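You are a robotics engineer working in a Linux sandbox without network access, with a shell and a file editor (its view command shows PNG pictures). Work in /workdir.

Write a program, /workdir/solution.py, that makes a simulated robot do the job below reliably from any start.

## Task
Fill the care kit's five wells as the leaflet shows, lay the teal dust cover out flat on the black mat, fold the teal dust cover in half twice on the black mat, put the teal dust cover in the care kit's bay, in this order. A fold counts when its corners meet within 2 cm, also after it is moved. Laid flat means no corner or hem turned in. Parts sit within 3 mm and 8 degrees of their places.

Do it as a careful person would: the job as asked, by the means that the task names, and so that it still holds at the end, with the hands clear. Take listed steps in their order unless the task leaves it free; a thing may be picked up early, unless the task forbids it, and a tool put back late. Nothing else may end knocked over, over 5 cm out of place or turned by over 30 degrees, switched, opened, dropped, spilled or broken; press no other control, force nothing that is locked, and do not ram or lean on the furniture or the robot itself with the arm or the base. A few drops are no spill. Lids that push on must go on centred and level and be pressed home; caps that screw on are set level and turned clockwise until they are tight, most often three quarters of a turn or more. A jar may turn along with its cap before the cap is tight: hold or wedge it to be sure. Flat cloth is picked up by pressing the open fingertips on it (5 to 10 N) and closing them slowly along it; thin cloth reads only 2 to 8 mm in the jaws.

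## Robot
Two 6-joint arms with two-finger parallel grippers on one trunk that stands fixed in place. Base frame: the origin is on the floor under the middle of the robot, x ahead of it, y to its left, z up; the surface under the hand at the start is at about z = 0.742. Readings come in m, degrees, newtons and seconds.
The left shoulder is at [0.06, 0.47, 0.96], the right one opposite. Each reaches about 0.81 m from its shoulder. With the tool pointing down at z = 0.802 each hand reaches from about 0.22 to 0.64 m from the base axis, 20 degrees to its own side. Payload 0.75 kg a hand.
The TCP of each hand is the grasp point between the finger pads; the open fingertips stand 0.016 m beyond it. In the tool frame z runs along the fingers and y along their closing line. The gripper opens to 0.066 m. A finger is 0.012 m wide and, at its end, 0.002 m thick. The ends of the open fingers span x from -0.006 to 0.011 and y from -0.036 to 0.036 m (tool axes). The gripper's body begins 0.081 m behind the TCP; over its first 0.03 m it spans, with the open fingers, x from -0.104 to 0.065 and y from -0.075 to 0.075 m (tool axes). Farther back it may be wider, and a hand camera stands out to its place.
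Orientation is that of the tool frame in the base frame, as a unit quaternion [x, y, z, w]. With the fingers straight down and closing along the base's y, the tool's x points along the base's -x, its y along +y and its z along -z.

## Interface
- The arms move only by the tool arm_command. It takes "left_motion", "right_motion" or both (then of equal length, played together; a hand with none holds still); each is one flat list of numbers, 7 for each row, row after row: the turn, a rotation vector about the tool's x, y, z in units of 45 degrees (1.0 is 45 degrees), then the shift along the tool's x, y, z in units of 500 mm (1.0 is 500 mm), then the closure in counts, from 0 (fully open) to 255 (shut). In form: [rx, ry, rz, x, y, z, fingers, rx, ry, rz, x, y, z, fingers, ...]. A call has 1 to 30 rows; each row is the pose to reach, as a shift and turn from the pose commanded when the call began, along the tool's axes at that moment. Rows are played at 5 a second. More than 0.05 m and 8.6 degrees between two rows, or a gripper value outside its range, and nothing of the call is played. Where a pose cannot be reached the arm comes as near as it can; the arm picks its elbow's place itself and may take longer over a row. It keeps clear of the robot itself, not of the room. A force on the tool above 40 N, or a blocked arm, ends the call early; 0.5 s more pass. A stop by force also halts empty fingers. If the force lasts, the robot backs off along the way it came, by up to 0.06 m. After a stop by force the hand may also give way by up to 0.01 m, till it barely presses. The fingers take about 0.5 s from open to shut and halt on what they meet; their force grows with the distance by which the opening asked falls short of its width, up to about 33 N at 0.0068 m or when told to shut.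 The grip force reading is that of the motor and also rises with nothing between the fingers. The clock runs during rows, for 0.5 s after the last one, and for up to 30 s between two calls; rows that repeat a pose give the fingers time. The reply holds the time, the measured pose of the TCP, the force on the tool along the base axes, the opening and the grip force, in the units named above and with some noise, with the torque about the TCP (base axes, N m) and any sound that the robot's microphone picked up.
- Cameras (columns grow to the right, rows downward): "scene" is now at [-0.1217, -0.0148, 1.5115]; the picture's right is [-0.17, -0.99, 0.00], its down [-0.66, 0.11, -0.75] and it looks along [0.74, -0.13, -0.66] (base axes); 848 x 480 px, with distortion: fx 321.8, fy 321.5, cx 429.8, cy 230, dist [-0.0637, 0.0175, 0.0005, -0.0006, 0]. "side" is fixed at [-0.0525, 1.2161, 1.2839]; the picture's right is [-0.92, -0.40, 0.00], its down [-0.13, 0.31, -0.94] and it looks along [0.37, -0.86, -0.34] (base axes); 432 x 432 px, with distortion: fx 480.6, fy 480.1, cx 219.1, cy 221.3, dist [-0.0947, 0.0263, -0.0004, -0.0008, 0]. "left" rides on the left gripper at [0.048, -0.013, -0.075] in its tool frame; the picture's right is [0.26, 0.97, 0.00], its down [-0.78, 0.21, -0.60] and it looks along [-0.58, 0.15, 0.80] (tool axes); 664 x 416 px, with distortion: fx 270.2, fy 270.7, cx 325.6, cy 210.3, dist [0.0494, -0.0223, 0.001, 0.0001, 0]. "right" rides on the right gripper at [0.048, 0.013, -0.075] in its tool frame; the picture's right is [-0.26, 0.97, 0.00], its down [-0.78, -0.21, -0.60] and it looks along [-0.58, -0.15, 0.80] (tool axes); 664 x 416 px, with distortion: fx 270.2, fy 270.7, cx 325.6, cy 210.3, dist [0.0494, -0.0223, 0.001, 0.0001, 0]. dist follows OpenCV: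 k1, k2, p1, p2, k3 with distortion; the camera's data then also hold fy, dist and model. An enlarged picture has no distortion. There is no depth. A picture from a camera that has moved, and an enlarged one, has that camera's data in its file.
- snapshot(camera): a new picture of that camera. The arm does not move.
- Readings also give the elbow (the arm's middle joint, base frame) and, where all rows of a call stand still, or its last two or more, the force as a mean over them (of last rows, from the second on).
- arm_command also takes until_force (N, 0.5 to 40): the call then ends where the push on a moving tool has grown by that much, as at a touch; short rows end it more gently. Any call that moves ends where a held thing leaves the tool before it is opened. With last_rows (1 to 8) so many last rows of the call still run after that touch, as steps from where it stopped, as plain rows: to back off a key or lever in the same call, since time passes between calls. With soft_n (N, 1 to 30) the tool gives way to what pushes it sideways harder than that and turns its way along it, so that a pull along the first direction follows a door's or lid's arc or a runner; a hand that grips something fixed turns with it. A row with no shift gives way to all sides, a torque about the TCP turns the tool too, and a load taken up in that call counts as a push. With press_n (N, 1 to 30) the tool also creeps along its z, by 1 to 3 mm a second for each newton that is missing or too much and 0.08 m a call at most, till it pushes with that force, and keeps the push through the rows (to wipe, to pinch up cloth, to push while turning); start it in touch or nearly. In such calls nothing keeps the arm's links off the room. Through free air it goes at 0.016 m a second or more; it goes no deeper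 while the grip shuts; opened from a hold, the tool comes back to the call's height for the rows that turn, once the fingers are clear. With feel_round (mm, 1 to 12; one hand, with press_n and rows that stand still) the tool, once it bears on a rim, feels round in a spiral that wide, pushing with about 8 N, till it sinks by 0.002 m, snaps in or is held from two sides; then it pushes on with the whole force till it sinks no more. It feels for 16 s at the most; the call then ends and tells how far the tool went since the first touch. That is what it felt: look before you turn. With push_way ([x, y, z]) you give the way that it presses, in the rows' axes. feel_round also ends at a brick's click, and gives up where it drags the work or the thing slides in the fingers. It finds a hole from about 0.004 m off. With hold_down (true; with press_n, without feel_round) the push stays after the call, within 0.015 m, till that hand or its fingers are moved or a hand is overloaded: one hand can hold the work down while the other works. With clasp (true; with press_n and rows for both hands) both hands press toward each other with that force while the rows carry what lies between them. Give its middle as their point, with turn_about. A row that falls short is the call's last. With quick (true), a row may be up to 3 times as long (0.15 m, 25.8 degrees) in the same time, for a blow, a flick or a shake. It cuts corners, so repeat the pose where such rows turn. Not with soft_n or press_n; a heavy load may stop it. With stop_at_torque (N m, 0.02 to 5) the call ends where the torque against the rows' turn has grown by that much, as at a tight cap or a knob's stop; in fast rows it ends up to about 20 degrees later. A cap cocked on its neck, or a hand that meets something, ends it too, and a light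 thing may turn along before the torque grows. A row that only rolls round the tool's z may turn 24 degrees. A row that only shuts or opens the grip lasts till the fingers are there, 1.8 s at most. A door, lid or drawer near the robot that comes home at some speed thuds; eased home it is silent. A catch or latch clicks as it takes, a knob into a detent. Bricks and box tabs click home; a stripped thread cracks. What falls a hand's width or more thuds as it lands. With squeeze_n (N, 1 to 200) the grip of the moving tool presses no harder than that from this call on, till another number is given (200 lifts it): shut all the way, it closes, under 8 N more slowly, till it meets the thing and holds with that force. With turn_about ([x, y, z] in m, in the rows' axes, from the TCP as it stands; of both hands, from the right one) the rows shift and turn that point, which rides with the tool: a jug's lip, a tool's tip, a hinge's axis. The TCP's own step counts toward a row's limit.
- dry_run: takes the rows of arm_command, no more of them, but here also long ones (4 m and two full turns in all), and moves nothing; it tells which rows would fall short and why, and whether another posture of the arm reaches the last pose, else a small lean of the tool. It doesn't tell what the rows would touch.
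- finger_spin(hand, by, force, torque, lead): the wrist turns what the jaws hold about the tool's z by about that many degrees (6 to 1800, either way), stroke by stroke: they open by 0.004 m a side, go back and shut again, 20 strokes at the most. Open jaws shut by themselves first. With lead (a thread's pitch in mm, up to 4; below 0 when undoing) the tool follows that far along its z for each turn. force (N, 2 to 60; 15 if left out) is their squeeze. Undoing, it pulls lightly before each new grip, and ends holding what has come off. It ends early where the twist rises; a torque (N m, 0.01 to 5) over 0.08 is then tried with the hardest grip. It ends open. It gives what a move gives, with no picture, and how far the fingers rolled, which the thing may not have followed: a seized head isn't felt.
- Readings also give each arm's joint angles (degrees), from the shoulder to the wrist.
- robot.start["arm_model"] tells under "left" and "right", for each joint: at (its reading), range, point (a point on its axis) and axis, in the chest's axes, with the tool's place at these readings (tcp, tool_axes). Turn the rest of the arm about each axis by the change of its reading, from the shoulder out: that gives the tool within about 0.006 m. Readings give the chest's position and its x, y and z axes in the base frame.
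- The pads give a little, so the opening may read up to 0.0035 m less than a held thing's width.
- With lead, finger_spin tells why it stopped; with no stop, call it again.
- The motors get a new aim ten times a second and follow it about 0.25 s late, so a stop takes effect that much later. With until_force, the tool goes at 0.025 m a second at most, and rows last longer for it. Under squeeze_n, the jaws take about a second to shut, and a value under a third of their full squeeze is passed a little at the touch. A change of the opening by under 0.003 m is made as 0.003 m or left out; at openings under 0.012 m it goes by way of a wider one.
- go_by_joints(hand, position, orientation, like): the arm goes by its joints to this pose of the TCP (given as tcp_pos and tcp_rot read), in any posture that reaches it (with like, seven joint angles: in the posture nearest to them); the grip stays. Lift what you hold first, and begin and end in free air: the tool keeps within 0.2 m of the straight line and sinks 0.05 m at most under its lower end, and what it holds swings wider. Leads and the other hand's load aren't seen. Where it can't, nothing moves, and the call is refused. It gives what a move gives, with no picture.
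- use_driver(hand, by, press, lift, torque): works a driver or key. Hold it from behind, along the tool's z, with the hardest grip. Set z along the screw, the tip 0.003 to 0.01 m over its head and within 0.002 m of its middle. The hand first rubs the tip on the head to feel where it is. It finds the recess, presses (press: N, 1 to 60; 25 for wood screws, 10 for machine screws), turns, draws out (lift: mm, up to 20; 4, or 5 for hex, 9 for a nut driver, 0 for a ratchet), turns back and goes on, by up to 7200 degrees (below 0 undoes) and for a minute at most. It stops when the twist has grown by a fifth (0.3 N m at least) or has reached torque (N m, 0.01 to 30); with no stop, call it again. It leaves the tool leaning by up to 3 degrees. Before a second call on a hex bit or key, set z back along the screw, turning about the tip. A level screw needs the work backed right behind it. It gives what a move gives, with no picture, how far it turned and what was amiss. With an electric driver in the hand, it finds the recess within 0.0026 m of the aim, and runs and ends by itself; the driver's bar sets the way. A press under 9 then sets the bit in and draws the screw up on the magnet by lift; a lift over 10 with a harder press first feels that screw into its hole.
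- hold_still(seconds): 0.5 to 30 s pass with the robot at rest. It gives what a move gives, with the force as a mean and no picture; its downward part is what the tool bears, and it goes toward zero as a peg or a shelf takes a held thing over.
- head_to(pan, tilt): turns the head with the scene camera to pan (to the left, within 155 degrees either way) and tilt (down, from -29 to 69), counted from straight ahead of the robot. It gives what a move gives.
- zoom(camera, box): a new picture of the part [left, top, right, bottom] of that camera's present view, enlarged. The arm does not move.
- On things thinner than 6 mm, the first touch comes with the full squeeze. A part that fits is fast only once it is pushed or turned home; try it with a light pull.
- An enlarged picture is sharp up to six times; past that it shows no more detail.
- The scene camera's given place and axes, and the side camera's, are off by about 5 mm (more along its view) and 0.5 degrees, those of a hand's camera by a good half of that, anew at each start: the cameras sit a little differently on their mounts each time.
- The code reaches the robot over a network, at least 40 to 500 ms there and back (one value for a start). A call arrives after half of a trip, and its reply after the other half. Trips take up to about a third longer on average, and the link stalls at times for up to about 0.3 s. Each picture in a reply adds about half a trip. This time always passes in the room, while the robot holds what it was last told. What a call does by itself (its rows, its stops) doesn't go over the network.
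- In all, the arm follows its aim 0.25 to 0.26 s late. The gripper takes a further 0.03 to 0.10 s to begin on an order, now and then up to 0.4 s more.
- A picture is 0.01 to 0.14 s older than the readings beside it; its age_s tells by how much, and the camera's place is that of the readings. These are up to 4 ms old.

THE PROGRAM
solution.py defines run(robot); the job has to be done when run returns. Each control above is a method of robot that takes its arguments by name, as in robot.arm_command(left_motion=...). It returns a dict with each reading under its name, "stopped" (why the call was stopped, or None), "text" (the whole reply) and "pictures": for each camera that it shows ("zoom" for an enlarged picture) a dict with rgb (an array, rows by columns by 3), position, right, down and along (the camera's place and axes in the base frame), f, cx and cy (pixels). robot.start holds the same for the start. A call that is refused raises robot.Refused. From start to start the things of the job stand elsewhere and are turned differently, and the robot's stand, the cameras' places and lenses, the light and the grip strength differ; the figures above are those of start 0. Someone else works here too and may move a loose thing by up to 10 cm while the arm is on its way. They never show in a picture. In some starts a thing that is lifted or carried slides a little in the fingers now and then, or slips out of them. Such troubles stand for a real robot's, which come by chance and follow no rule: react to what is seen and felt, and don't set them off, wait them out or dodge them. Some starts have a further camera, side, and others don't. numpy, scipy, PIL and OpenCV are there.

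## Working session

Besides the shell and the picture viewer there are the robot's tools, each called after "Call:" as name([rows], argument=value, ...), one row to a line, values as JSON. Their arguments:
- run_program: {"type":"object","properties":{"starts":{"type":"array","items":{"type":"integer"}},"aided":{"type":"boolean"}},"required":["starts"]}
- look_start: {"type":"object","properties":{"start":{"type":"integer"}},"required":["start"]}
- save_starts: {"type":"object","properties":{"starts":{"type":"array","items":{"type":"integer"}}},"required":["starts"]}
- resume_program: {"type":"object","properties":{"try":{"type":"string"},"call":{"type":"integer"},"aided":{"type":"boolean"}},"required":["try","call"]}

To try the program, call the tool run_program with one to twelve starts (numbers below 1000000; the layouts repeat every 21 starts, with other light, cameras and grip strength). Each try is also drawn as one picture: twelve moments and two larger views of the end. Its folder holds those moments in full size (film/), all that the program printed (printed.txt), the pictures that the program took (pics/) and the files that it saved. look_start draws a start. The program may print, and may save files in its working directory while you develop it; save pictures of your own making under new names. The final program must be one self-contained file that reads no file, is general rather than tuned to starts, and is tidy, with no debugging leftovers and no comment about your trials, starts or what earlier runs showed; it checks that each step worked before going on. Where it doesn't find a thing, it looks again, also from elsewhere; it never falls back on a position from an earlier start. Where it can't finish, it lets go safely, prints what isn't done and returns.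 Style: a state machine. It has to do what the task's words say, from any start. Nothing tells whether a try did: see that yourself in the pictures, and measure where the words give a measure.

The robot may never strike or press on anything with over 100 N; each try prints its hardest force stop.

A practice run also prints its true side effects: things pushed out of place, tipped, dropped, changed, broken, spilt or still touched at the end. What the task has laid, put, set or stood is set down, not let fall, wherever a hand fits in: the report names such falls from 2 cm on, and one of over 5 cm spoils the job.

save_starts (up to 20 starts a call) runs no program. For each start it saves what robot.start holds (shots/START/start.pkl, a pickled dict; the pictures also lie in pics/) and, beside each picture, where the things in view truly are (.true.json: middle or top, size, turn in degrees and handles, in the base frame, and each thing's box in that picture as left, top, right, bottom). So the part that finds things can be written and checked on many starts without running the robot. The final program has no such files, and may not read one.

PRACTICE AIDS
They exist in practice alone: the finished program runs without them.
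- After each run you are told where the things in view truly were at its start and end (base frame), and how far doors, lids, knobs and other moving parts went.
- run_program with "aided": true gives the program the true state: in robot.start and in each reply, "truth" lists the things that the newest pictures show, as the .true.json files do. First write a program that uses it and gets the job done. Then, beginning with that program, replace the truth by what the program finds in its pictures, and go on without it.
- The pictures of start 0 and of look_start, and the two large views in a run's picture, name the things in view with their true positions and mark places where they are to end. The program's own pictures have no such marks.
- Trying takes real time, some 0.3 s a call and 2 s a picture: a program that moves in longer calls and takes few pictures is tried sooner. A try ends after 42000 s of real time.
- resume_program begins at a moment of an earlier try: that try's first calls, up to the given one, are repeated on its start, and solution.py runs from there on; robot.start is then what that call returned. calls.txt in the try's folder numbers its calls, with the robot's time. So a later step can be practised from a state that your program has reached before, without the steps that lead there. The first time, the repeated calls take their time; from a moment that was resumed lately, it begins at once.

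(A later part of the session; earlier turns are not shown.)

```bash
cd /workdir/dev; sed -n 1,148p p2_arm.py; cat p4_plan.py | sed -n 1,139p
```

```text
# ---------------------------------------------------------------- arms

JOINTS = [0, 1, 3, 4, 5, 6]
WRIST_BACK = 0.2  # from the TCP back to the wrist
ELBOW_STRAIGHT = math.radians(11)


class Arm:
    """Kinematics of one arm, as its motors read it and as it truly stands.

    The fit holds: six joint offsets, a turn and a shift of the arm's foot, a turn and a shift of the
    hand camera on its mount, and the flex of elbow and wrist under the arm's weight.
    """

    FIT_MEAN = np.r_[np.zeros(18), -0.001, -0.002]
    FIT_SPREAD = np.r_[[0.02, 0.01, 0.01, 0.06, 0.02, 0.02], [0.008] * 3, [0.008] * 3, [0.004] * 3, [0.002] * 3,
                       0.0005, 0.001]

    def __init__(self, name, start):
        model, chest = start["arm_model"][name], np.array(start["chest position"], float)
        frame = np.array(start["chest axes"], float).T
        self.name = name
        self.zero = np.radians(np.array(model["at"], float)[JOINTS])
        self.limits = np.radians(np.array(model["range"], float)[JOINTS])
        self.points = np.array(model["point"], float)[JOINTS] @ frame.T + chest
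        self.axes = unit(np.array(model["axis"], float)[JOINTS]) @ frame.T
        self.tcp = frame @ model["tcp"] + chest
        self.tool = Rotation.from_matrix(frame @ np.array(model["tool_axes"], float).T).as_matrix()
        self.shoulder = self.points[1]
        self.fit = self.FIT_MEAN.copy()
        self.grip = 0.0
        self.read(start)
        self.aim, self.adrift = self.q.copy(), True

    def read(self, reply):
        rough = np.radians(np.array(reply[self.name + "_joint angles"], float)[JOINTS])
        self.read_pos = np.array(reply[self.name + "_tcp_pos"], float)
        pos, axes, points, ways = self.chain(rough)
        shift = self.jacobian(pos, points, ways)[:3]
        self.q = rough + shift.T @ np.linalg.solve(shift @ shift.T + 1e-3 * np.eye(3), self.read_pos - pos)
        self.read_axes = self.chain(self.q)[1]
        self.opening = reply[self.name + "_width"]
        self.force = np.array(reply[self.name + "_wrist_force"], float)

    def chain(self, q):
        """Tool pose, joint places and joint axes for the joint angles q."""
        turn, shift = np.eye(3), np.zeros(3)
        points, ways = np.empty((6, 3)), np.empty((6, 3))
        for j in range(6):
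            points[j], ways[j] = turn @ self.points[j] + shift, turn @ self.axes[j]
            turn = turn @ rot(self.axes[j] * (q[j] - self.zero[j]))
            shift = points[j] - turn @ self.points[j]
        return turn @ self.tcp + shift, turn @ self.tool, points, ways

    @staticmethod
    def jacobian(pos, points, ways):
        return np.vstack([cross(ways, pos - points).T, ways.T])

    @staticmethod
    def load(pos, points, ways):
        """Rough torque of the arm's own weight on each joint."""
        middles = np.array([points[1] + points[2], points[2] + points[4], points[4] + pos]) / 2
        carried = np.array([[1, 1, 1], [1, 1, 1], [0, 1, 1], [0, 0, 1], [0, 0, 1], [0, 0, 1]]) * [7.8, 7.8, 8.8]
        lever = carried @ middles - carried.sum(1)[:, None] * points
        return lever[:, 0] * ways[:, 1] - lever[:, 1] * ways[:, 0]

    def true_chain(self, q, fit=None):
        fit = self.fit if fit is None else fit
        pos, _, points, ways = self.chain(q)
        flex = self.load(pos, points, ways) * [0, 0, fit[18], 0, fit[19], 0]
        pos, axes, points, ways = self.chain(q + fit[:6] + flex)
        turn = rot(fit[6:9])
        shift = self.shoulder + fit[9:12] - turn @ self.shoulder
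        return turn @ pos + shift, turn @ axes, points @ turn.T + shift, ways @ turn.T

    @property
    def pose(self):
        return self.true_chain(self.q)[:2]

    @property
    def tip(self):
        pos, axes = self.pose
        return pos + axes @ TIP

    def camera_pose(self, q, mount, fit=None):
        """True pose of the hand camera, whose stated place in the tool frame is mount."""
        fit = self.fit if fit is None else fit
        pos, axes = self.true_chain(q, fit)[:2]
        return axes @ rot(fit[12:15]) @ mount[0], pos + axes @ (mount[1] + fit[15:18])

    def solve(self, pos, axes, q):
        """Joint readings, near q, at which the tool truly has this pose; None where it is out of reach."""
        q = np.array(q, float)
        for _ in range(25):
            now, now_axes, points, ways = self.true_chain(q)
            error = np.r_[pos - now, cv2.Rodrigues(axes @ now_axes.T)[0].ravel()]
            if abs(error).max() < 5e-5:
                free = (q > self.limits[:, 0] + 0.05).all() and (q < self.limits[:, 1] - 0.05).all()
                return q if free and q[2] > ELBOW_STRAIGHT + 0.15 else None
            jac = self.jacobian(now, points, ways)
            step = np.linalg.solve(jac.T @ jac + 1e-6 * np.eye(6), jac.T @ error)
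            q += step * min(1.0, 0.4 / abs(step).max())
        return None

    def nearest(self, pos, axes, q):
        """Joint readings for a pose close to that at q; q itself if the pose is just out of reach."""
        solved = self.solve(pos, axes, q)
        return q if solved is None else solved

    def stretch(self, pos, axes):
        """Distance from the shoulder to the wrist, with a surcharge for a low wrist; beyond 0.59 it is out of reach."""
        wrist = pos - WRIST_BACK * axes[:, 2] - self.shoulder - self.fit[9:12]
        return length(wrist) + 0.27 * max(-wrist[2], 0.0)

    def bearing(self, pos):
        return heading(np.asarray(pos)[:2] - self.shoulder[:2])

    def guess(self, pos, axes):
        """Joint angles near the pose, with the elbow up and the forearm not rolled."""
        side, wrist = SIDE[self.name], pos - WRIST_BACK * axes[:, 2] - self.shoulder
        bearing = heading(wrist)
        half = math.acos(min(length(wrist) / 0.606, 0.99))
        rise = math.atan2(wrist[2], length(wrist[:2]))
        lift, bend = math.pi / 2 - rise - half - ELBOW_STRAIGHT, 2 * half + ELBOW_STRAIGHT
        tilt = math.atan2(axes[:2, 2] @ way(bearing), -axes[2, 2])
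        roll = wrap(heading(axes[:2, 1]) - 90 - bearing)
        return np.array([-side * math.radians(bearing), lift, bend, 0.0, math.pi - lift - bend - tilt,
                         side * math.radians(roll)])

    def posture(self, pos, axes):
        """Joint readings for the pose, or None."""
        if not 0.2 < self.stretch(pos, axes) < 0.6:
            return None
        return self.solve(pos, axes, self.guess(pos, axes))

    def play(self, q):
        """How far each joint sags beyond its aim, and how far friction lets it trail."""
        pos, _, points, ways = self.chain(q)
        load = self.load(pos, points, ways)
        sag = np.array([0, 0.18 * load[1], 0.1 * load[2], 0, 0, 0])
        trail = np.array([0.16, 0.35 + 0.1 * abs(load[1]), 0.45, 0.22, 0.25, 0.25])
        return np.radians(sag), np.radians(trail)


def tip_pose(tip, axes):
    """The tool pose that puts the fingers' ends at tip."""
    return np.asarray(tip, float) - axes @ TIP, axes

# ---------------------------------------------------------------- keeping clear of things

def box_points(low, high, step=0.025):
    """Points on the faces of a box."""
    axes = [np.linspace(a, b, max(2, round((b - a) / step) + 1)) for a, b in zip(low, high)]
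    points = np.stack(np.meshgrid(*axes), -1).reshape(-1, 3)
    return points[(np.isclose(points, low) | np.isclose(points, high)).any(1)]


HAND_BOXES = np.array([[[-0.104, -0.075, -0.13], [0.065, 0.075, -0.081]],  # gripper body
                       [[0.034, -0.028, -0.09], [0.063, 0.028, -0.06]],  # hand camera
                       [[-0.04, -0.04, -0.24], [0.04, 0.04, -0.13]]])  # wrist
BODY_POINTS = np.vstack([box_points(*box) for box in HAND_BOXES])


def finger_points(opening):
    depth = np.array([0.0, 0.008, 0.018, 0.03, 0.045, 0.06, 0.08])
    return np.vstack([np.c_[TIP[0] + sx * (0.006 + 0.2 * depth),
                            sy * (opening / 2 + outer * (0.003 + 0.4 * depth)), TIP[2] - depth]
                      for sx in (-1, 0, 1) for sy in (-1, 1) for outer in (0, 1)])


class Block:
    """Something that stands on the table: a rounded rectangle in plan, up to a height."""

    def __init__(self, centre, top, radius=0.0, half=(0.0, 0.0), turn=0.0):
        self.centre, self.top, self.radius, self.half = np.array(centre[:2], float), top, radius, np.array(half, float)
        self.axes = np.array([way(turn), way(turn + 90)])

    def aside(self, xy):
        """Distance in plan."""
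        return length(np.maximum(abs((xy[..., :2] - self.centre) @ self.axes.T) - self.half, 0)) - self.radius

    def gap(self, points):
        aside, above = self.aside(points), points[..., 2] - self.top
        return np.hypot(np.maximum(aside, 0), np.maximum(above, 0)) + np.minimum(np.maximum(aside, above), 0)


class Heap(Block):
    """Crumpled cloth, within its silhouette."""

    def __init__(self, outline):
        super().__init__(outline.centre, MAT_Z + 0.075)
        self.outline = outline

    def aside(self, xy):
        return np.maximum(-self.outline.inside(xy), length(xy[..., :2] - self.centre) - 0.25)


def least_gap(blocks, points):
    return min((float(block.gap(points).min()) for block in blocks), default=1.0)


def hand_gap(pose, opening, blocks):
    """The least distance from the hand to the blocks, and from all of it but the fingers to the mat."""
    body = pose[0] + BODY_POINTS @ pose[1].T
    fingers = pose[0] + finger_points(opening) @ pose[1].T
    return min(body[:, 2].min() - MAT_Z, least_gap(blocks, np.vstack([body, fingers])))


def forearm_gap(arm, q, blocks):
    points = arm.true_chain(q)[2]
    line = np.linspace(points[2], points[4], 8)
    return min(line[:, 2].min() - MAT_Z, least_gap(blocks, line)) - 0.045


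def between_hands(first, second, opening=0.03):
    """The least distance between two hands."""
    if length(first[0] - second[0]) > 0.55:
        return 0.1
    gaps = []
    for one, two in ((first, second), (second, first)):
        local = (one[0] + np.vstack([BODY_POINTS, finger_points(opening)]) @ one[1].T - two[0]) @ two[1]
        for low, high in HAND_BOXES:
            gaps.append(length(np.maximum(np.maximum(low - local, local - high), 0)).min())
    return min(min(gaps), length(first[0] - second[0]) - opening - 0.02)


def leaned(arm, tip, axes, stretch=0.575):
    """The pose with the fingers' ends at tip, its axes swung away from the shoulder just enough to reach there."""
    pivot = at(-normal_of(way(arm.bearing(tip))), 0.0)
    poses = [tip_pose(tip, rot(pivot * math.radians(swing)) @ axes) for swing in range(0, 112, 2)]
    stretches = np.array([arm.stretch(*pose) for pose in poses])
    return poses[int(np.argmax(stretches <= max(stretch, stretches.min())))]


def lifted(arm, pose, z):
    """The pose, raised to at least this height of the fingers' ends."""
    tip = pose[0] + pose[1] @ TIP
    return leaned(arm, at(tip, z), pose[1], max(0.585, arm.stretch(*pose))) if tip[2] < z else pose


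def route(rig, goals, blocks, floors, load=None):
    """Postures that take hands up, across at the lowest clear one of these heights, and down to their goal poses.

    load holds the points, in the tool's frame, of what a hand carries.
    """
    best = None
    for floor in floors:
        try:
            rise = rig.trace({name: [lifted(rig[name], rig[name].pose, floor)] for name in goals}, 0.2, 38)
            above = {name: rig[name].posture(*lifted(rig[name], goal, floor)) for name, goal in goals.items()}
            if any(q is None for q in above.values()):
                continue
            descent = rig.trace({name: [goal] for name, goal in goals.items()}, 0.18, 38, above)
        except Trouble:
            continue
        rows = 1 + int(max(np.max(abs(above[name] - rise[name][-1]) / np.radians([4.5, 5, 7, 8, 8, 8])) for name in goals))
        across = {name: np.linspace(rise[name][-1], above[name], rows + 1) for name in goals}
        gap = 1.0
        for k in range(rows + 1):
            poses = {name: rig[name].true_chain(across[name][k] if name in goals else rig[name].q)[:2] for name in HANDS}
            gap = min([gap, between_hands(*poses.values())] + [hand_gap(poses[name], 0.05, blocks) for name in goals])
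            for name in goals if load is not None else ():
                points = poses[name][0] + load @ poses[name][1].T
                gap = min(gap, least_gap(blocks, points), points[:, 2].min() - MAT_Z)
        if best is None or gap > best[0]:
            best = gap, {name: rise[name][:-1] + list(across[name]) + descent[name][1:] for name in goals}
        if gap > 0.018:
            break
    if best is None or best[0] < 0.005:
        raise Trouble("there is no clear way for the hand")
    return best[1]


def travel(rig, goals, blocks, opening=None, floor=0.9):
    """Takes empty hands up, across and down to their goal poses."""
    for _ in range(3):
        for name in goals:
            arm = rig[name]
            if arm.adrift:
                tip = at(arm.tip, max(arm.tip[2], floor))
                rig.move({name: [leaned(arm, tip, arm.pose[1])]})
                rig.jump(name, arm.q)
        postures = route(rig, goals, blocks, (floor, floor + 0.07, floor + 0.15))
        if rig.follow(postures, opening):
            return rig.arrive(postures)
    raise Trouble(f"the hand was stopped on its way: {rig.stopped}")
```

```bash
cd /workdir/runs/096_start3; grep -n "reply\|PLAN\|TROUBLE\|SLIP\|stopped" out.txt | cut -c1-260 | head -40; grep -n "allows" /workdir/dev/p*.py; tail -5 calls.txt | cut -c1-200
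```

```text
4:  PLAN 0 left Place(foot=array([ 0.3291, -0.0097,  0.742 ]), axis=array([0., 0., 1.])) lean 0 az 0 > -60
15:  PLAN 0 right packs lean 0 az 60 > 15
36:  PLAN 1 left Place(foot=array([ 0.3291, -0.0097,  0.742 ]), axis=array([0., 0., 1.])) lean 0 az -30 > -60
47:  PLAN 1 right packs lean 0 az 60 > 75
68:  PLAN 2 left Place(foot=array([ 0.3291, -0.0097,  0.742 ]), axis=array([0., 0., 1.])) lean 0 az -30 > -60
79:  PLAN 2 right packs lean 10 az 60 > 75
100:  PLAN 3 left Place(foot=array([ 0.3291, -0.0097,  0.742 ]), axis=array([0., 0., 1.])) lean 0 az -30 > -60
111:  PLAN 3 right packs lean 10 az 60 > 60
116:   [stopped] 125 stopped in row 6 (right hand): the held thing left the tool; the commanded pose is now the measured one
117:SLIP the load slipped out of the fingers
123:  PLAN 3 left Place(foot=array([0.3091, 0.0103, 0.742 ]), axis=array([0., 0., 1.])) lean 45 az -125 > -150
128:   [reply] 142 left hand out of reach, approached as far as the arm can: row 27 (row 27: the arm would meet the robot's body; short by 0.028 m and 0.0 degrees)
129:   [reply] 143 left hand out of reach, approached as far as the arm can: row 1 (row 1: the arm would meet the robot's body; short by 0.039 m and 2.0 degrees)
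130:   [reply] 144 left hand out of reach, approached as far as the arm can: row 1 (row 1: the arm would meet the robot's body; short by 0.039 m and 2.0 degrees)
131:   [reply] 145 left hand out of reach, approached as far as the arm can: row 1 (row 1: the arm would meet the robot's body; short by 0.038 m and 2.0 degrees)
132:TROUBLE the hand keeps being stopped: out of reach
141:  PLAN 3 left Place(foot=array([0.3091, 0.0103, 0.742 ]), axis=array([0., 0., 1.])) lean 45 az -121 > -150
146:   [reply] 164 left hand out of reach, approached as far as the arm can: row 27 (row 27: the arm would meet the robot's body; short by 0.005 m and 0.0 degrees)
147:   [reply] 165 left hand out of reach, approached as far as the arm can: row 1 (row 1: the arm would meet the robot's body; short by 0.044 m and 2.0 degrees)
148:   [reply] 166 left hand out of reach, approached as far as the arm can: row 1 (row 1: the arm would meet the robot's body; short by 0.043 m and 2.0 degrees)
149:   [reply] 167 left hand out of reach, approached as far as the arm can: row 1 (row 1: the arm would meet the robot's body; short by 0.038 m and 1.0 degrees)
150:TROUBLE the hand keeps being stopped: out of reach
159:  PLAN 3 left Place(foot=array([0.3091, 0.0103, 0.742 ]), axis=array([0., 0., 1.])) lean 45 az -119 > -150
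164:   [reply] 184 left hand out of reach, approached as far as the arm can: row 27 (row 27: the arm would meet the robot's body; short by 0.005 m and 0.0 degrees)
165:   [reply] 185 left hand out of reach, approached as far as the arm can: row 1 (row 1: the arm would meet the robot's body; short by 0.044 m and 1.0 degrees)
166:   [reply] 186 left hand out of reach, approached as far as the arm can: row 1 (row 1: the arm would meet the robot's body; short by 0.041 m and 1.0 degrees)
167:   [reply] 187 left hand out of reach, approached as far as the arm can: row 1 (row 1: the arm would meet the robot's body; short by 0.043 m and 1.0 degrees)
168:TROUBLE the hand keeps being stopped: out of reach
176:  PLAN 3 left Place(foot=array([0.3091, 0.0103, 0.742 ]), axis=array([0., 0., 1.])) lean 45 az -117 > -150
181:   [reply] 207 left hand out of reach, approached as far as the arm can: row 27 (row 27: the arm would meet the robot's body; short by 0.03 m and 0.0 degrees)
182:   [reply] 208 left hand out of reach, approached as far as the arm can: row 1 (row 1: the arm would meet the robot's body; short by 0.04 m and 2.0 degrees)
183:   [reply] 209 left hand out of reach, approached as far as the arm can: row 1 (row 1: the arm would meet the robot's body; short by 0.04 m and 2.0 degrees)
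184:   [reply] 210 left hand out of reach, approached as far as the arm can: row 1 (row 1: the arm would meet the robot's body; short by 0.041 m and 1.0 degrees)
185:TROUBLE the hand keeps being stopped: out of reach
194:  PLAN 3 left Place(foot=array([0.3091, 0.0103, 0.742 ]), axis=array([0., 0., 1.])) lean 45 az -115 > -150
199:   [reply] 229 left hand out of reach, approached as far as the arm can: row 20 (row 20: the arm would meet the robot's body; short by 0.005 m and 0.0 degrees)
200:   [reply] 230 left hand out of reach, approached as far as the arm can: row 1 (row 1: the arm would meet the robot's body; short by 0.041 m and 2.0 degrees)
201:   [reply] 231 left hand out of reach, approached as far as the arm can: row 1 (row 1: the arm would meet the robot's body; short by 0.039 m and 1.0 degrees)
202:   [reply] 232 left hand out of reach, approached as far as the arm can: row 1 (row 1: the arm would meet the robot's body; short by 0.038 m and 1.0 degrees)
203:TROUBLE the hand keeps being stopped: out of reach
/workdir/dev/p2_arm.py:209:    def allows(self, name, postures):
/workdir/dev/p7_pinch.py:45:    """The pose with the fingers' ends at tip, as upright as the reach and as near the azimuth as the wrist allows."""
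/workdir/dev/p7_pinch.py:232:    """The pose at tip in which the fingers point across to the other side, as far as the reach allows."""
418 778.4 s snapshot
419 779.9 s arm_command
420 781.4 s arm_command
421 785.4 s arm_command
422 785.6 s zoom
```

```bash
cd /workdir/dev; cat p5_items.py | sed -n 1,238p
```

```text
# ---------------------------------------------------------------- seeing the containers and the kit

# hue: middle and half width of its colour; rings: (height, radius) of its coloured part; label: heights of the
# white band; grip: height at which the pads take it
Item = collections.namedtuple("Item", "name hue saturation radius height rings label grip")
Place = collections.namedtuple("Place", "foot axis")

ITEMS = (  # in the leaflet's order, which is that of the wells from left to right
    Item("grease tub", (124, 33), 0.28, 0.0245, 0.048, ((0.0, 0.0232), (0.037, 0.0248), (0.047, 0.0247)), (0.009, 0.027), 0.04),
    Item("oil bottle", (26.5, 7), 0.47, 0.0165, 0.098, ((0.0, 0.0164), (0.056, 0.0169), (0.0624, 0.0088)), (0.019, 0.039), 0.046),
    Item("tap tube", (229, 16), 0.24, 0.0105, 0.088, ((0.0, 0.0095), (0.068, 0.0105), (0.0872, 0.0104)), (0.031, 0.047), 0.07),
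    Item("grease gun", (3, 15), 0.42, 0.0135, 0.098, ((0.0, 0.013), (0.0617, 0.0138)), (0.029, 0.047), 0.05),
    Item("fuse vial", (292, 40), 0.17, 0.008, 0.056, ((0.001, 0.0067), (0.043, 0.008), (0.0555, 0.008)), (0.026, 0.038), 0.043))

WELLS = np.array([0.0874, 0.0352, -0.0078, -0.0488, -0.091])  # along the insert, from its middle
WELL_RADII = np.array([0.0252, 0.0173, 0.0114, 0.0144, 0.0088])
WELL_Z = TABLE_Z + 0.024
FLOOR_Z = TABLE_Z + 0.004
RIM_Z = TABLE_Z + 0.034
COMPASS = np.array([way(angle) for angle in range(0, 360, 12)])


def colour_mask(camera, hue, saturation):
    hsv = cv2.cvtColor(cv2.GaussianBlur(camera.rgb.astype(np.float32) / 255, (0, 0), 0.8), cv2.COLOR_RGB2HSV)
    mask = (abs(wrap(hsv[..., 0] - hue[0])) < hue[1]) & (hsv[..., 1] > saturation) & (hsv[..., 1] * hsv[..., 2] > 0.07)
    return cv2.morphologyEx(mask.astype(np.uint8), cv2.MORPH_OPEN, np.ones((3, 3), np.uint8))


def patches(mask):
    """The outlines, in pixels, of the mask's parts."""
    contours = cv2.findContours(mask, cv2.RETR_EXTERNAL, cv2.CHAIN_APPROX_NONE)[0]
    return [contour[:, 0].astype(float) for contour in contours if len(contour) > 10]


def ring_points(rings, place):
    across = unit(cross(place.axis, UP if abs(place.axis[2]) < 0.7 else np.array([1.0, 0.0, 0.0])))
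    circle = COMPASS @ [across, cross(place.axis, across)]
    return np.vstack([place.foot + height * place.axis + radius * circle for height, radius in rings])


def hull_points(item, place, start=0.0):
    return ring_points(((start, item.radius), (item.height, item.radius)), place)


def middle_of(item, place):
    return place.foot + place.axis * item.height / 2


def lying(item, middle, turn, base):
    axis = at(way(turn), 0.0)
    return Place(at(middle, base + item.radius) - axis * item.height / 2, axis)


def block_of(item, place):
    level = length(place.axis[:2])
    top = middle_of(item, place)[2] + abs(place.axis[2]) * item.height / 2 + level * item.radius
    return Block(middle_of(item, place), top, item.radius, (level * item.height / 2, 0.0), heading(place.axis))


class Sighting:
    """How far patches of colour extend in each direction of a picture."""

    def __init__(self, camera, pixels):
        rays = camera.ray(pixels)
        ahead = unit(rays.mean(0))
        right = unit(cross(camera.axes[:, 1], ahead))
        self.pos, self.axes = camera.pos, np.array([right, cross(ahead, right), ahead]).T
        self.extent = self.extent_of(rays) + 0.5 / camera.focal[0]

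    def extent_of(self, rays):
        local = rays @ self.axes
        return ((local[:, :2] / np.maximum(local[:, 2:], 1e-3)) @ COMPASS.T).max(0)

    def excess(self, item, place):
        """By how many metres the patches reach beyond the item's outline; below zero where it may be hidden."""
        rays = ring_points(item.rings, place) - self.pos
        return (self.extent - self.extent_of(rays)) * length(rays.mean(0))


def fit_place(item, sightings, place, shifts, turns=()):
    """Fits the item's place to the sightings: (place, share of its outline that fits).

    shifts and turns are the vectors by which it may well be off, the turns in degrees about its middle.
    """
    shifts, turns = np.reshape(shifts, (-1, 3)), np.radians(np.reshape(turns, (-1, 3)))

    def place_at(x):
        axis = rot(x[len(shifts):] @ turns) @ place.axis
        return Place(middle_of(item, place) + x[:len(shifts)] @ shifts - axis * item.height / 2, axis)

    def excess(x):
        return np.concatenate([sighting.excess(item, place_at(x)) for sighting in sightings])

    def weighted(x):
        miss = excess(x) / scale
        return np.r_[np.sign(miss) * np.sqrt(np.where(miss < 0, np.log1p(miss ** 2), 2 * np.hypot(1, miss) - 2)),
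                     x * 0.0007 / scale]

    x = np.zeros(len(shifts) + len(turns))
    for scale in (0.004, 0.0007):
        x = least_squares(weighted, x, max_nfev=15, ftol=1e-3).x
    miss = excess(x)
    return place_at(x), float(np.mean(abs(miss) < 0.0015) - np.mean(miss > 0.003))


def label_fit(camera, mask, item, place):
    """The share of the item's near side that is coloured where it should be, and not on the label."""
    heights = np.arange(0.002, item.rings[-1][0] - 0.002, 0.001)
    facing = unit(cross(cross(place.axis, camera.pos - place.foot), place.axis))
    seen = sample(mask, camera.pixel(place.foot + np.outer(heights, place.axis) + 0.96 * item.radius * facing), 0, 0) > 0
    on_label = (heights > item.label[0]) & (heights < item.label[1])
    return float(seen[~on_label].mean() - seen[on_label].mean())


def find_item(camera, item, base_at):
    """The item, standing or lying where base_at knows of a support: (how well it fits, place) or None."""
    found, top, level = [], item.rings[-1][0], 0.02 * np.eye(3)[:2]
    mask = colour_mask(camera, item.hue, item.saturation)
    outlines = [outline for outline in patches(mask) if camera.ray(outline)[:, 2].max() < -0.15]
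    spots = [camera.ground(outline.mean(0), TABLE_Z + 0.02) for outline in outlines]
    groups = {tuple(k for k, other in enumerate(spots) if length(other - spot) < reach)
              for spot in spots if base_at(spot - [0.04, 0.0, 0.0]) or base_at(spot) for reach in (0.001, 0.05, 0.085)}
    for group in groups:
        pixels = np.vstack([outlines[k] for k in group])
        sighting, centre = Sighting(camera, pixels), (pixels.min(0) + pixels.max(0)) / 2
        base = base_at(camera.ground(centre, TABLE_Z + top / 2))
        flat = camera.ground(pixels, TABLE_Z + item.radius)[:, :2]
        if base is None or length(np.ptp(flat, axis=0)) < 1.5 * item.radius:
            continue
        fits = [fit_place(item, [sighting], Place(at(camera.ground(centre, base + top / 2), base), UP), level)]
        if min(fits[0][1], label_fit(camera, mask, item, fits[0][0])) < 0.7:
            turn = heading(np.linalg.eigh(np.cov(flat.T))[1][:, 1])
            for start in turn + np.arange(0, 360, 45 if top < 2.5 * item.radius else 180):
                middle = camera.ground(centre, base + item.radius)[:2] + way(start) * (item.height - top) / 2
                fits.append(fit_place(item, [sighting], lying(item, middle, start, base), level, 40 * UP))
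        found += [(share + label_fit(camera, mask, item, place) + 0.1 * place.axis[2], place)
                  for place, share in fits if share > 0.15 and base_at(middle_of(item, place))]
    best = max(found, key=lambda fit: fit[0], default=None)
    return best if best and best[0] > 0.75 else None


def sight_near(camera, item, place, margin):
    """The patches of the item's colour within its outline at this place, widened by the margin; or None."""
    points = ring_points(item.rings, place)
    hull = cv2.convexHull(camera.pixel(points).astype(np.float32))
    slack = margin * camera.focal[0] / length(points.mean(0) - camera.pos)
    near = [outline for outline in patches(colour_mask(camera, item.hue, item.saturation))
            if cv2.pointPolygonTest(hull, tuple(outline.mean(0).tolist()), True) > -slack]
    return Sighting(camera, np.vstack(near)) if near else None


class Kit:
    """The case, placed by the middle and the turn of its row of wells."""

    def __init__(self, centre, turn):
        self.centre, self.turn = np.array(centre, float), turn
        self.axes = np.array([way(turn), way(turn + 90)])
        self.bay = self.place([0.1865, 0.0])
        self.block = Block(self.place([0.1535, 0.0]), RIM_Z, half=(0.188, 0.12), turn=turn)

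    def place(self, local):
        return self.centre + np.asarray(local, float) @ self.axes

    def seat(self, number, z=FLOOR_Z):
        return Place(at(self.place([0.0, WELLS[number]]), z), UP)

    def edges(self, outer):
        """Points on the edges of the wells, or also on the insert's far edge and right end; and the way to the yellow."""
        points = [[0.0, along] + radius * COMPASS for along, radius in zip(WELLS, WELL_RADII)]
        ways = [COMPASS] * len(WELLS)
        if outer:
            points += [np.linspace(*ends, len(COMPASS)) for ends in (([0.0347, -0.108], [0.0347, 0.1]), ([-0.01, -0.1149], [0.03, -0.1149]))]
            ways += [np.tile(inward, (len(COMPASS), 1)) for inward in ([-1.0, 0.0], [0.0, 1.0])]
        return at(self.place(np.vstack(points)), WELL_Z), at(np.vstack(ways) @ self.axes, 0.0)


def find_kit(camera, on_table):
    """The kit, roughly, from the outline of its yellow insert; or None."""
    parts = [camera.ground(outline, WELL_Z)[:, :2] for outline in patches(colour_mask(camera, (48, 12), 0.6))]
    parts = sorted((part for part in parts if on_table(part.mean(0))), key=len, reverse=True)
    for count in range(min(len(parts), 9), 0, -1):
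        centre, size, turn = cv2.minAreaRect(np.vstack(parts[:count]).astype(np.float32))
        if abs(max(size) - 0.227) < 0.012 and abs(min(size) - 0.064) < 0.012:
            return Kit(centre - np.array([0.004, -0.002]), wrap(turn + 90 * (size[0] > size[1]), 180))
    return None


def fit_kit(camera, kit, screens):
    """The kit's place from the edges that these sets of points do not hide: (kit, share of each edge that fits)."""
    light = cv2.GaussianBlur(camera.rgb.astype(np.float32), (0, 0), 0.6)
    yellow = light[..., :2].min(2) - light[..., 2]
    from_head = not hasattr(camera, "mount")
    hidden = (np.zeros(yellow.shape) if from_head else finger_shade(camera, 0.002)).astype(np.uint8)
    for screen in screens:
        cv2.fillConvexPoly(hidden, cv2.convexHull(np.clip(camera.pixel(screen), -2000, 2000).astype(np.int32)), 1)
    yellow[hidden > 0] = np.nan

    def misfit(x):
        points, outward = Kit(kit.centre + x[:2], kit.turn + x[2]).edges(from_head)
        return np.r_[((edges - points[shown]) * outward[shown]).sum(1), x[2] * 0.001]

    x = np.zeros(3)
    for reach in (0.007, 0.003):
        points, outward = Kit(kit.centre + x[:2], kit.turn + x[2]).edges(from_head)
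        steps = np.arange(-reach, reach + 0.0001, 0.0002)
        profiles = sample(yellow, camera.pixel(points[:, None] + steps[:, None] * outward[:, None]))
        peaks = np.nan_to_num(profiles).max(1)
        level = 0.66 * np.maximum(peaks, max(0.55 * np.percentile(peaks, 90), 50))[:, None]
        rises = (np.nan_to_num(profiles[:, :-1], nan=255) < level) & (np.nan_to_num(profiles[:, 1:]) >= level)
        shown = rises.any(1)
        if shown.sum() < 8:
            return kit, np.zeros(len(WELLS))
        crossing = np.where(rises, abs(steps[:-1]), 1).argmin(1)
        edges = (points + (steps[crossing, None] + 0.0001) * outward)[shown]
        x = least_squares(misfit, x, loss="cauchy", f_scale=reach / 8, x_scale=[0.001, 0.001, 1]).x
    shown[shown] = abs(misfit(x)[:-1]) < 0.001
    return Kit(kit.centre + x[:2], kit.turn + x[2]), shown.reshape(-1, len(COMPASS)).mean(1)


def find_leaflet(camera, mat):
    """Blocks for the leaflet that leans back behind the mat, from its white foot; none if it does not show."""
    grid = Grid(mat.centre + [0.16, -0.35], mat.centre + [0.33, 0.5], 0.003)
    plan = grid.view(camera, TABLE_Z).astype(float) + 1
    tint, bright = plan[..., 2] / plan[..., 0], plan.mean(2) > 0.6 * np.percentile(plan.mean(2), 90)
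    parts, count = ndimage.label(bright & (tint > 1.1 * np.percentile(tint[bright], 15)))
    white = parts == 1 + np.argmax(np.bincount(parts.ravel(), minlength=2)[1:])
    columns = np.flatnonzero(white.any(0))
    if len(columns) < 80:
        return []
    front = grid.place(np.c_[white.argmax(0)[columns], columns])
    turn = -math.degrees(math.atan(np.median((front[30:, 0] - front[:-30, 0]) / (front[30:, 1] - front[:-30, 1]))))
    local = front @ np.array([way(turn), way(turn + 90)]).T
    foot = local[local[:, 0] < np.median(local[:, 0]) + 0.01]
    middle = np.median(foot[:, 0]) * way(turn) + (foot[:, 1].min() + foot[:, 1].max()) / 2 * way(turn + 90)
    return [Block(middle + way(turn) * (0.2 + back) / 2, TABLE_Z + height, half=((0.2 - back) / 2, 0.215), turn=turn)
            for back, height in ((-0.004, 0.06), (0.022, 0.14), (0.06, 0.27))]
```

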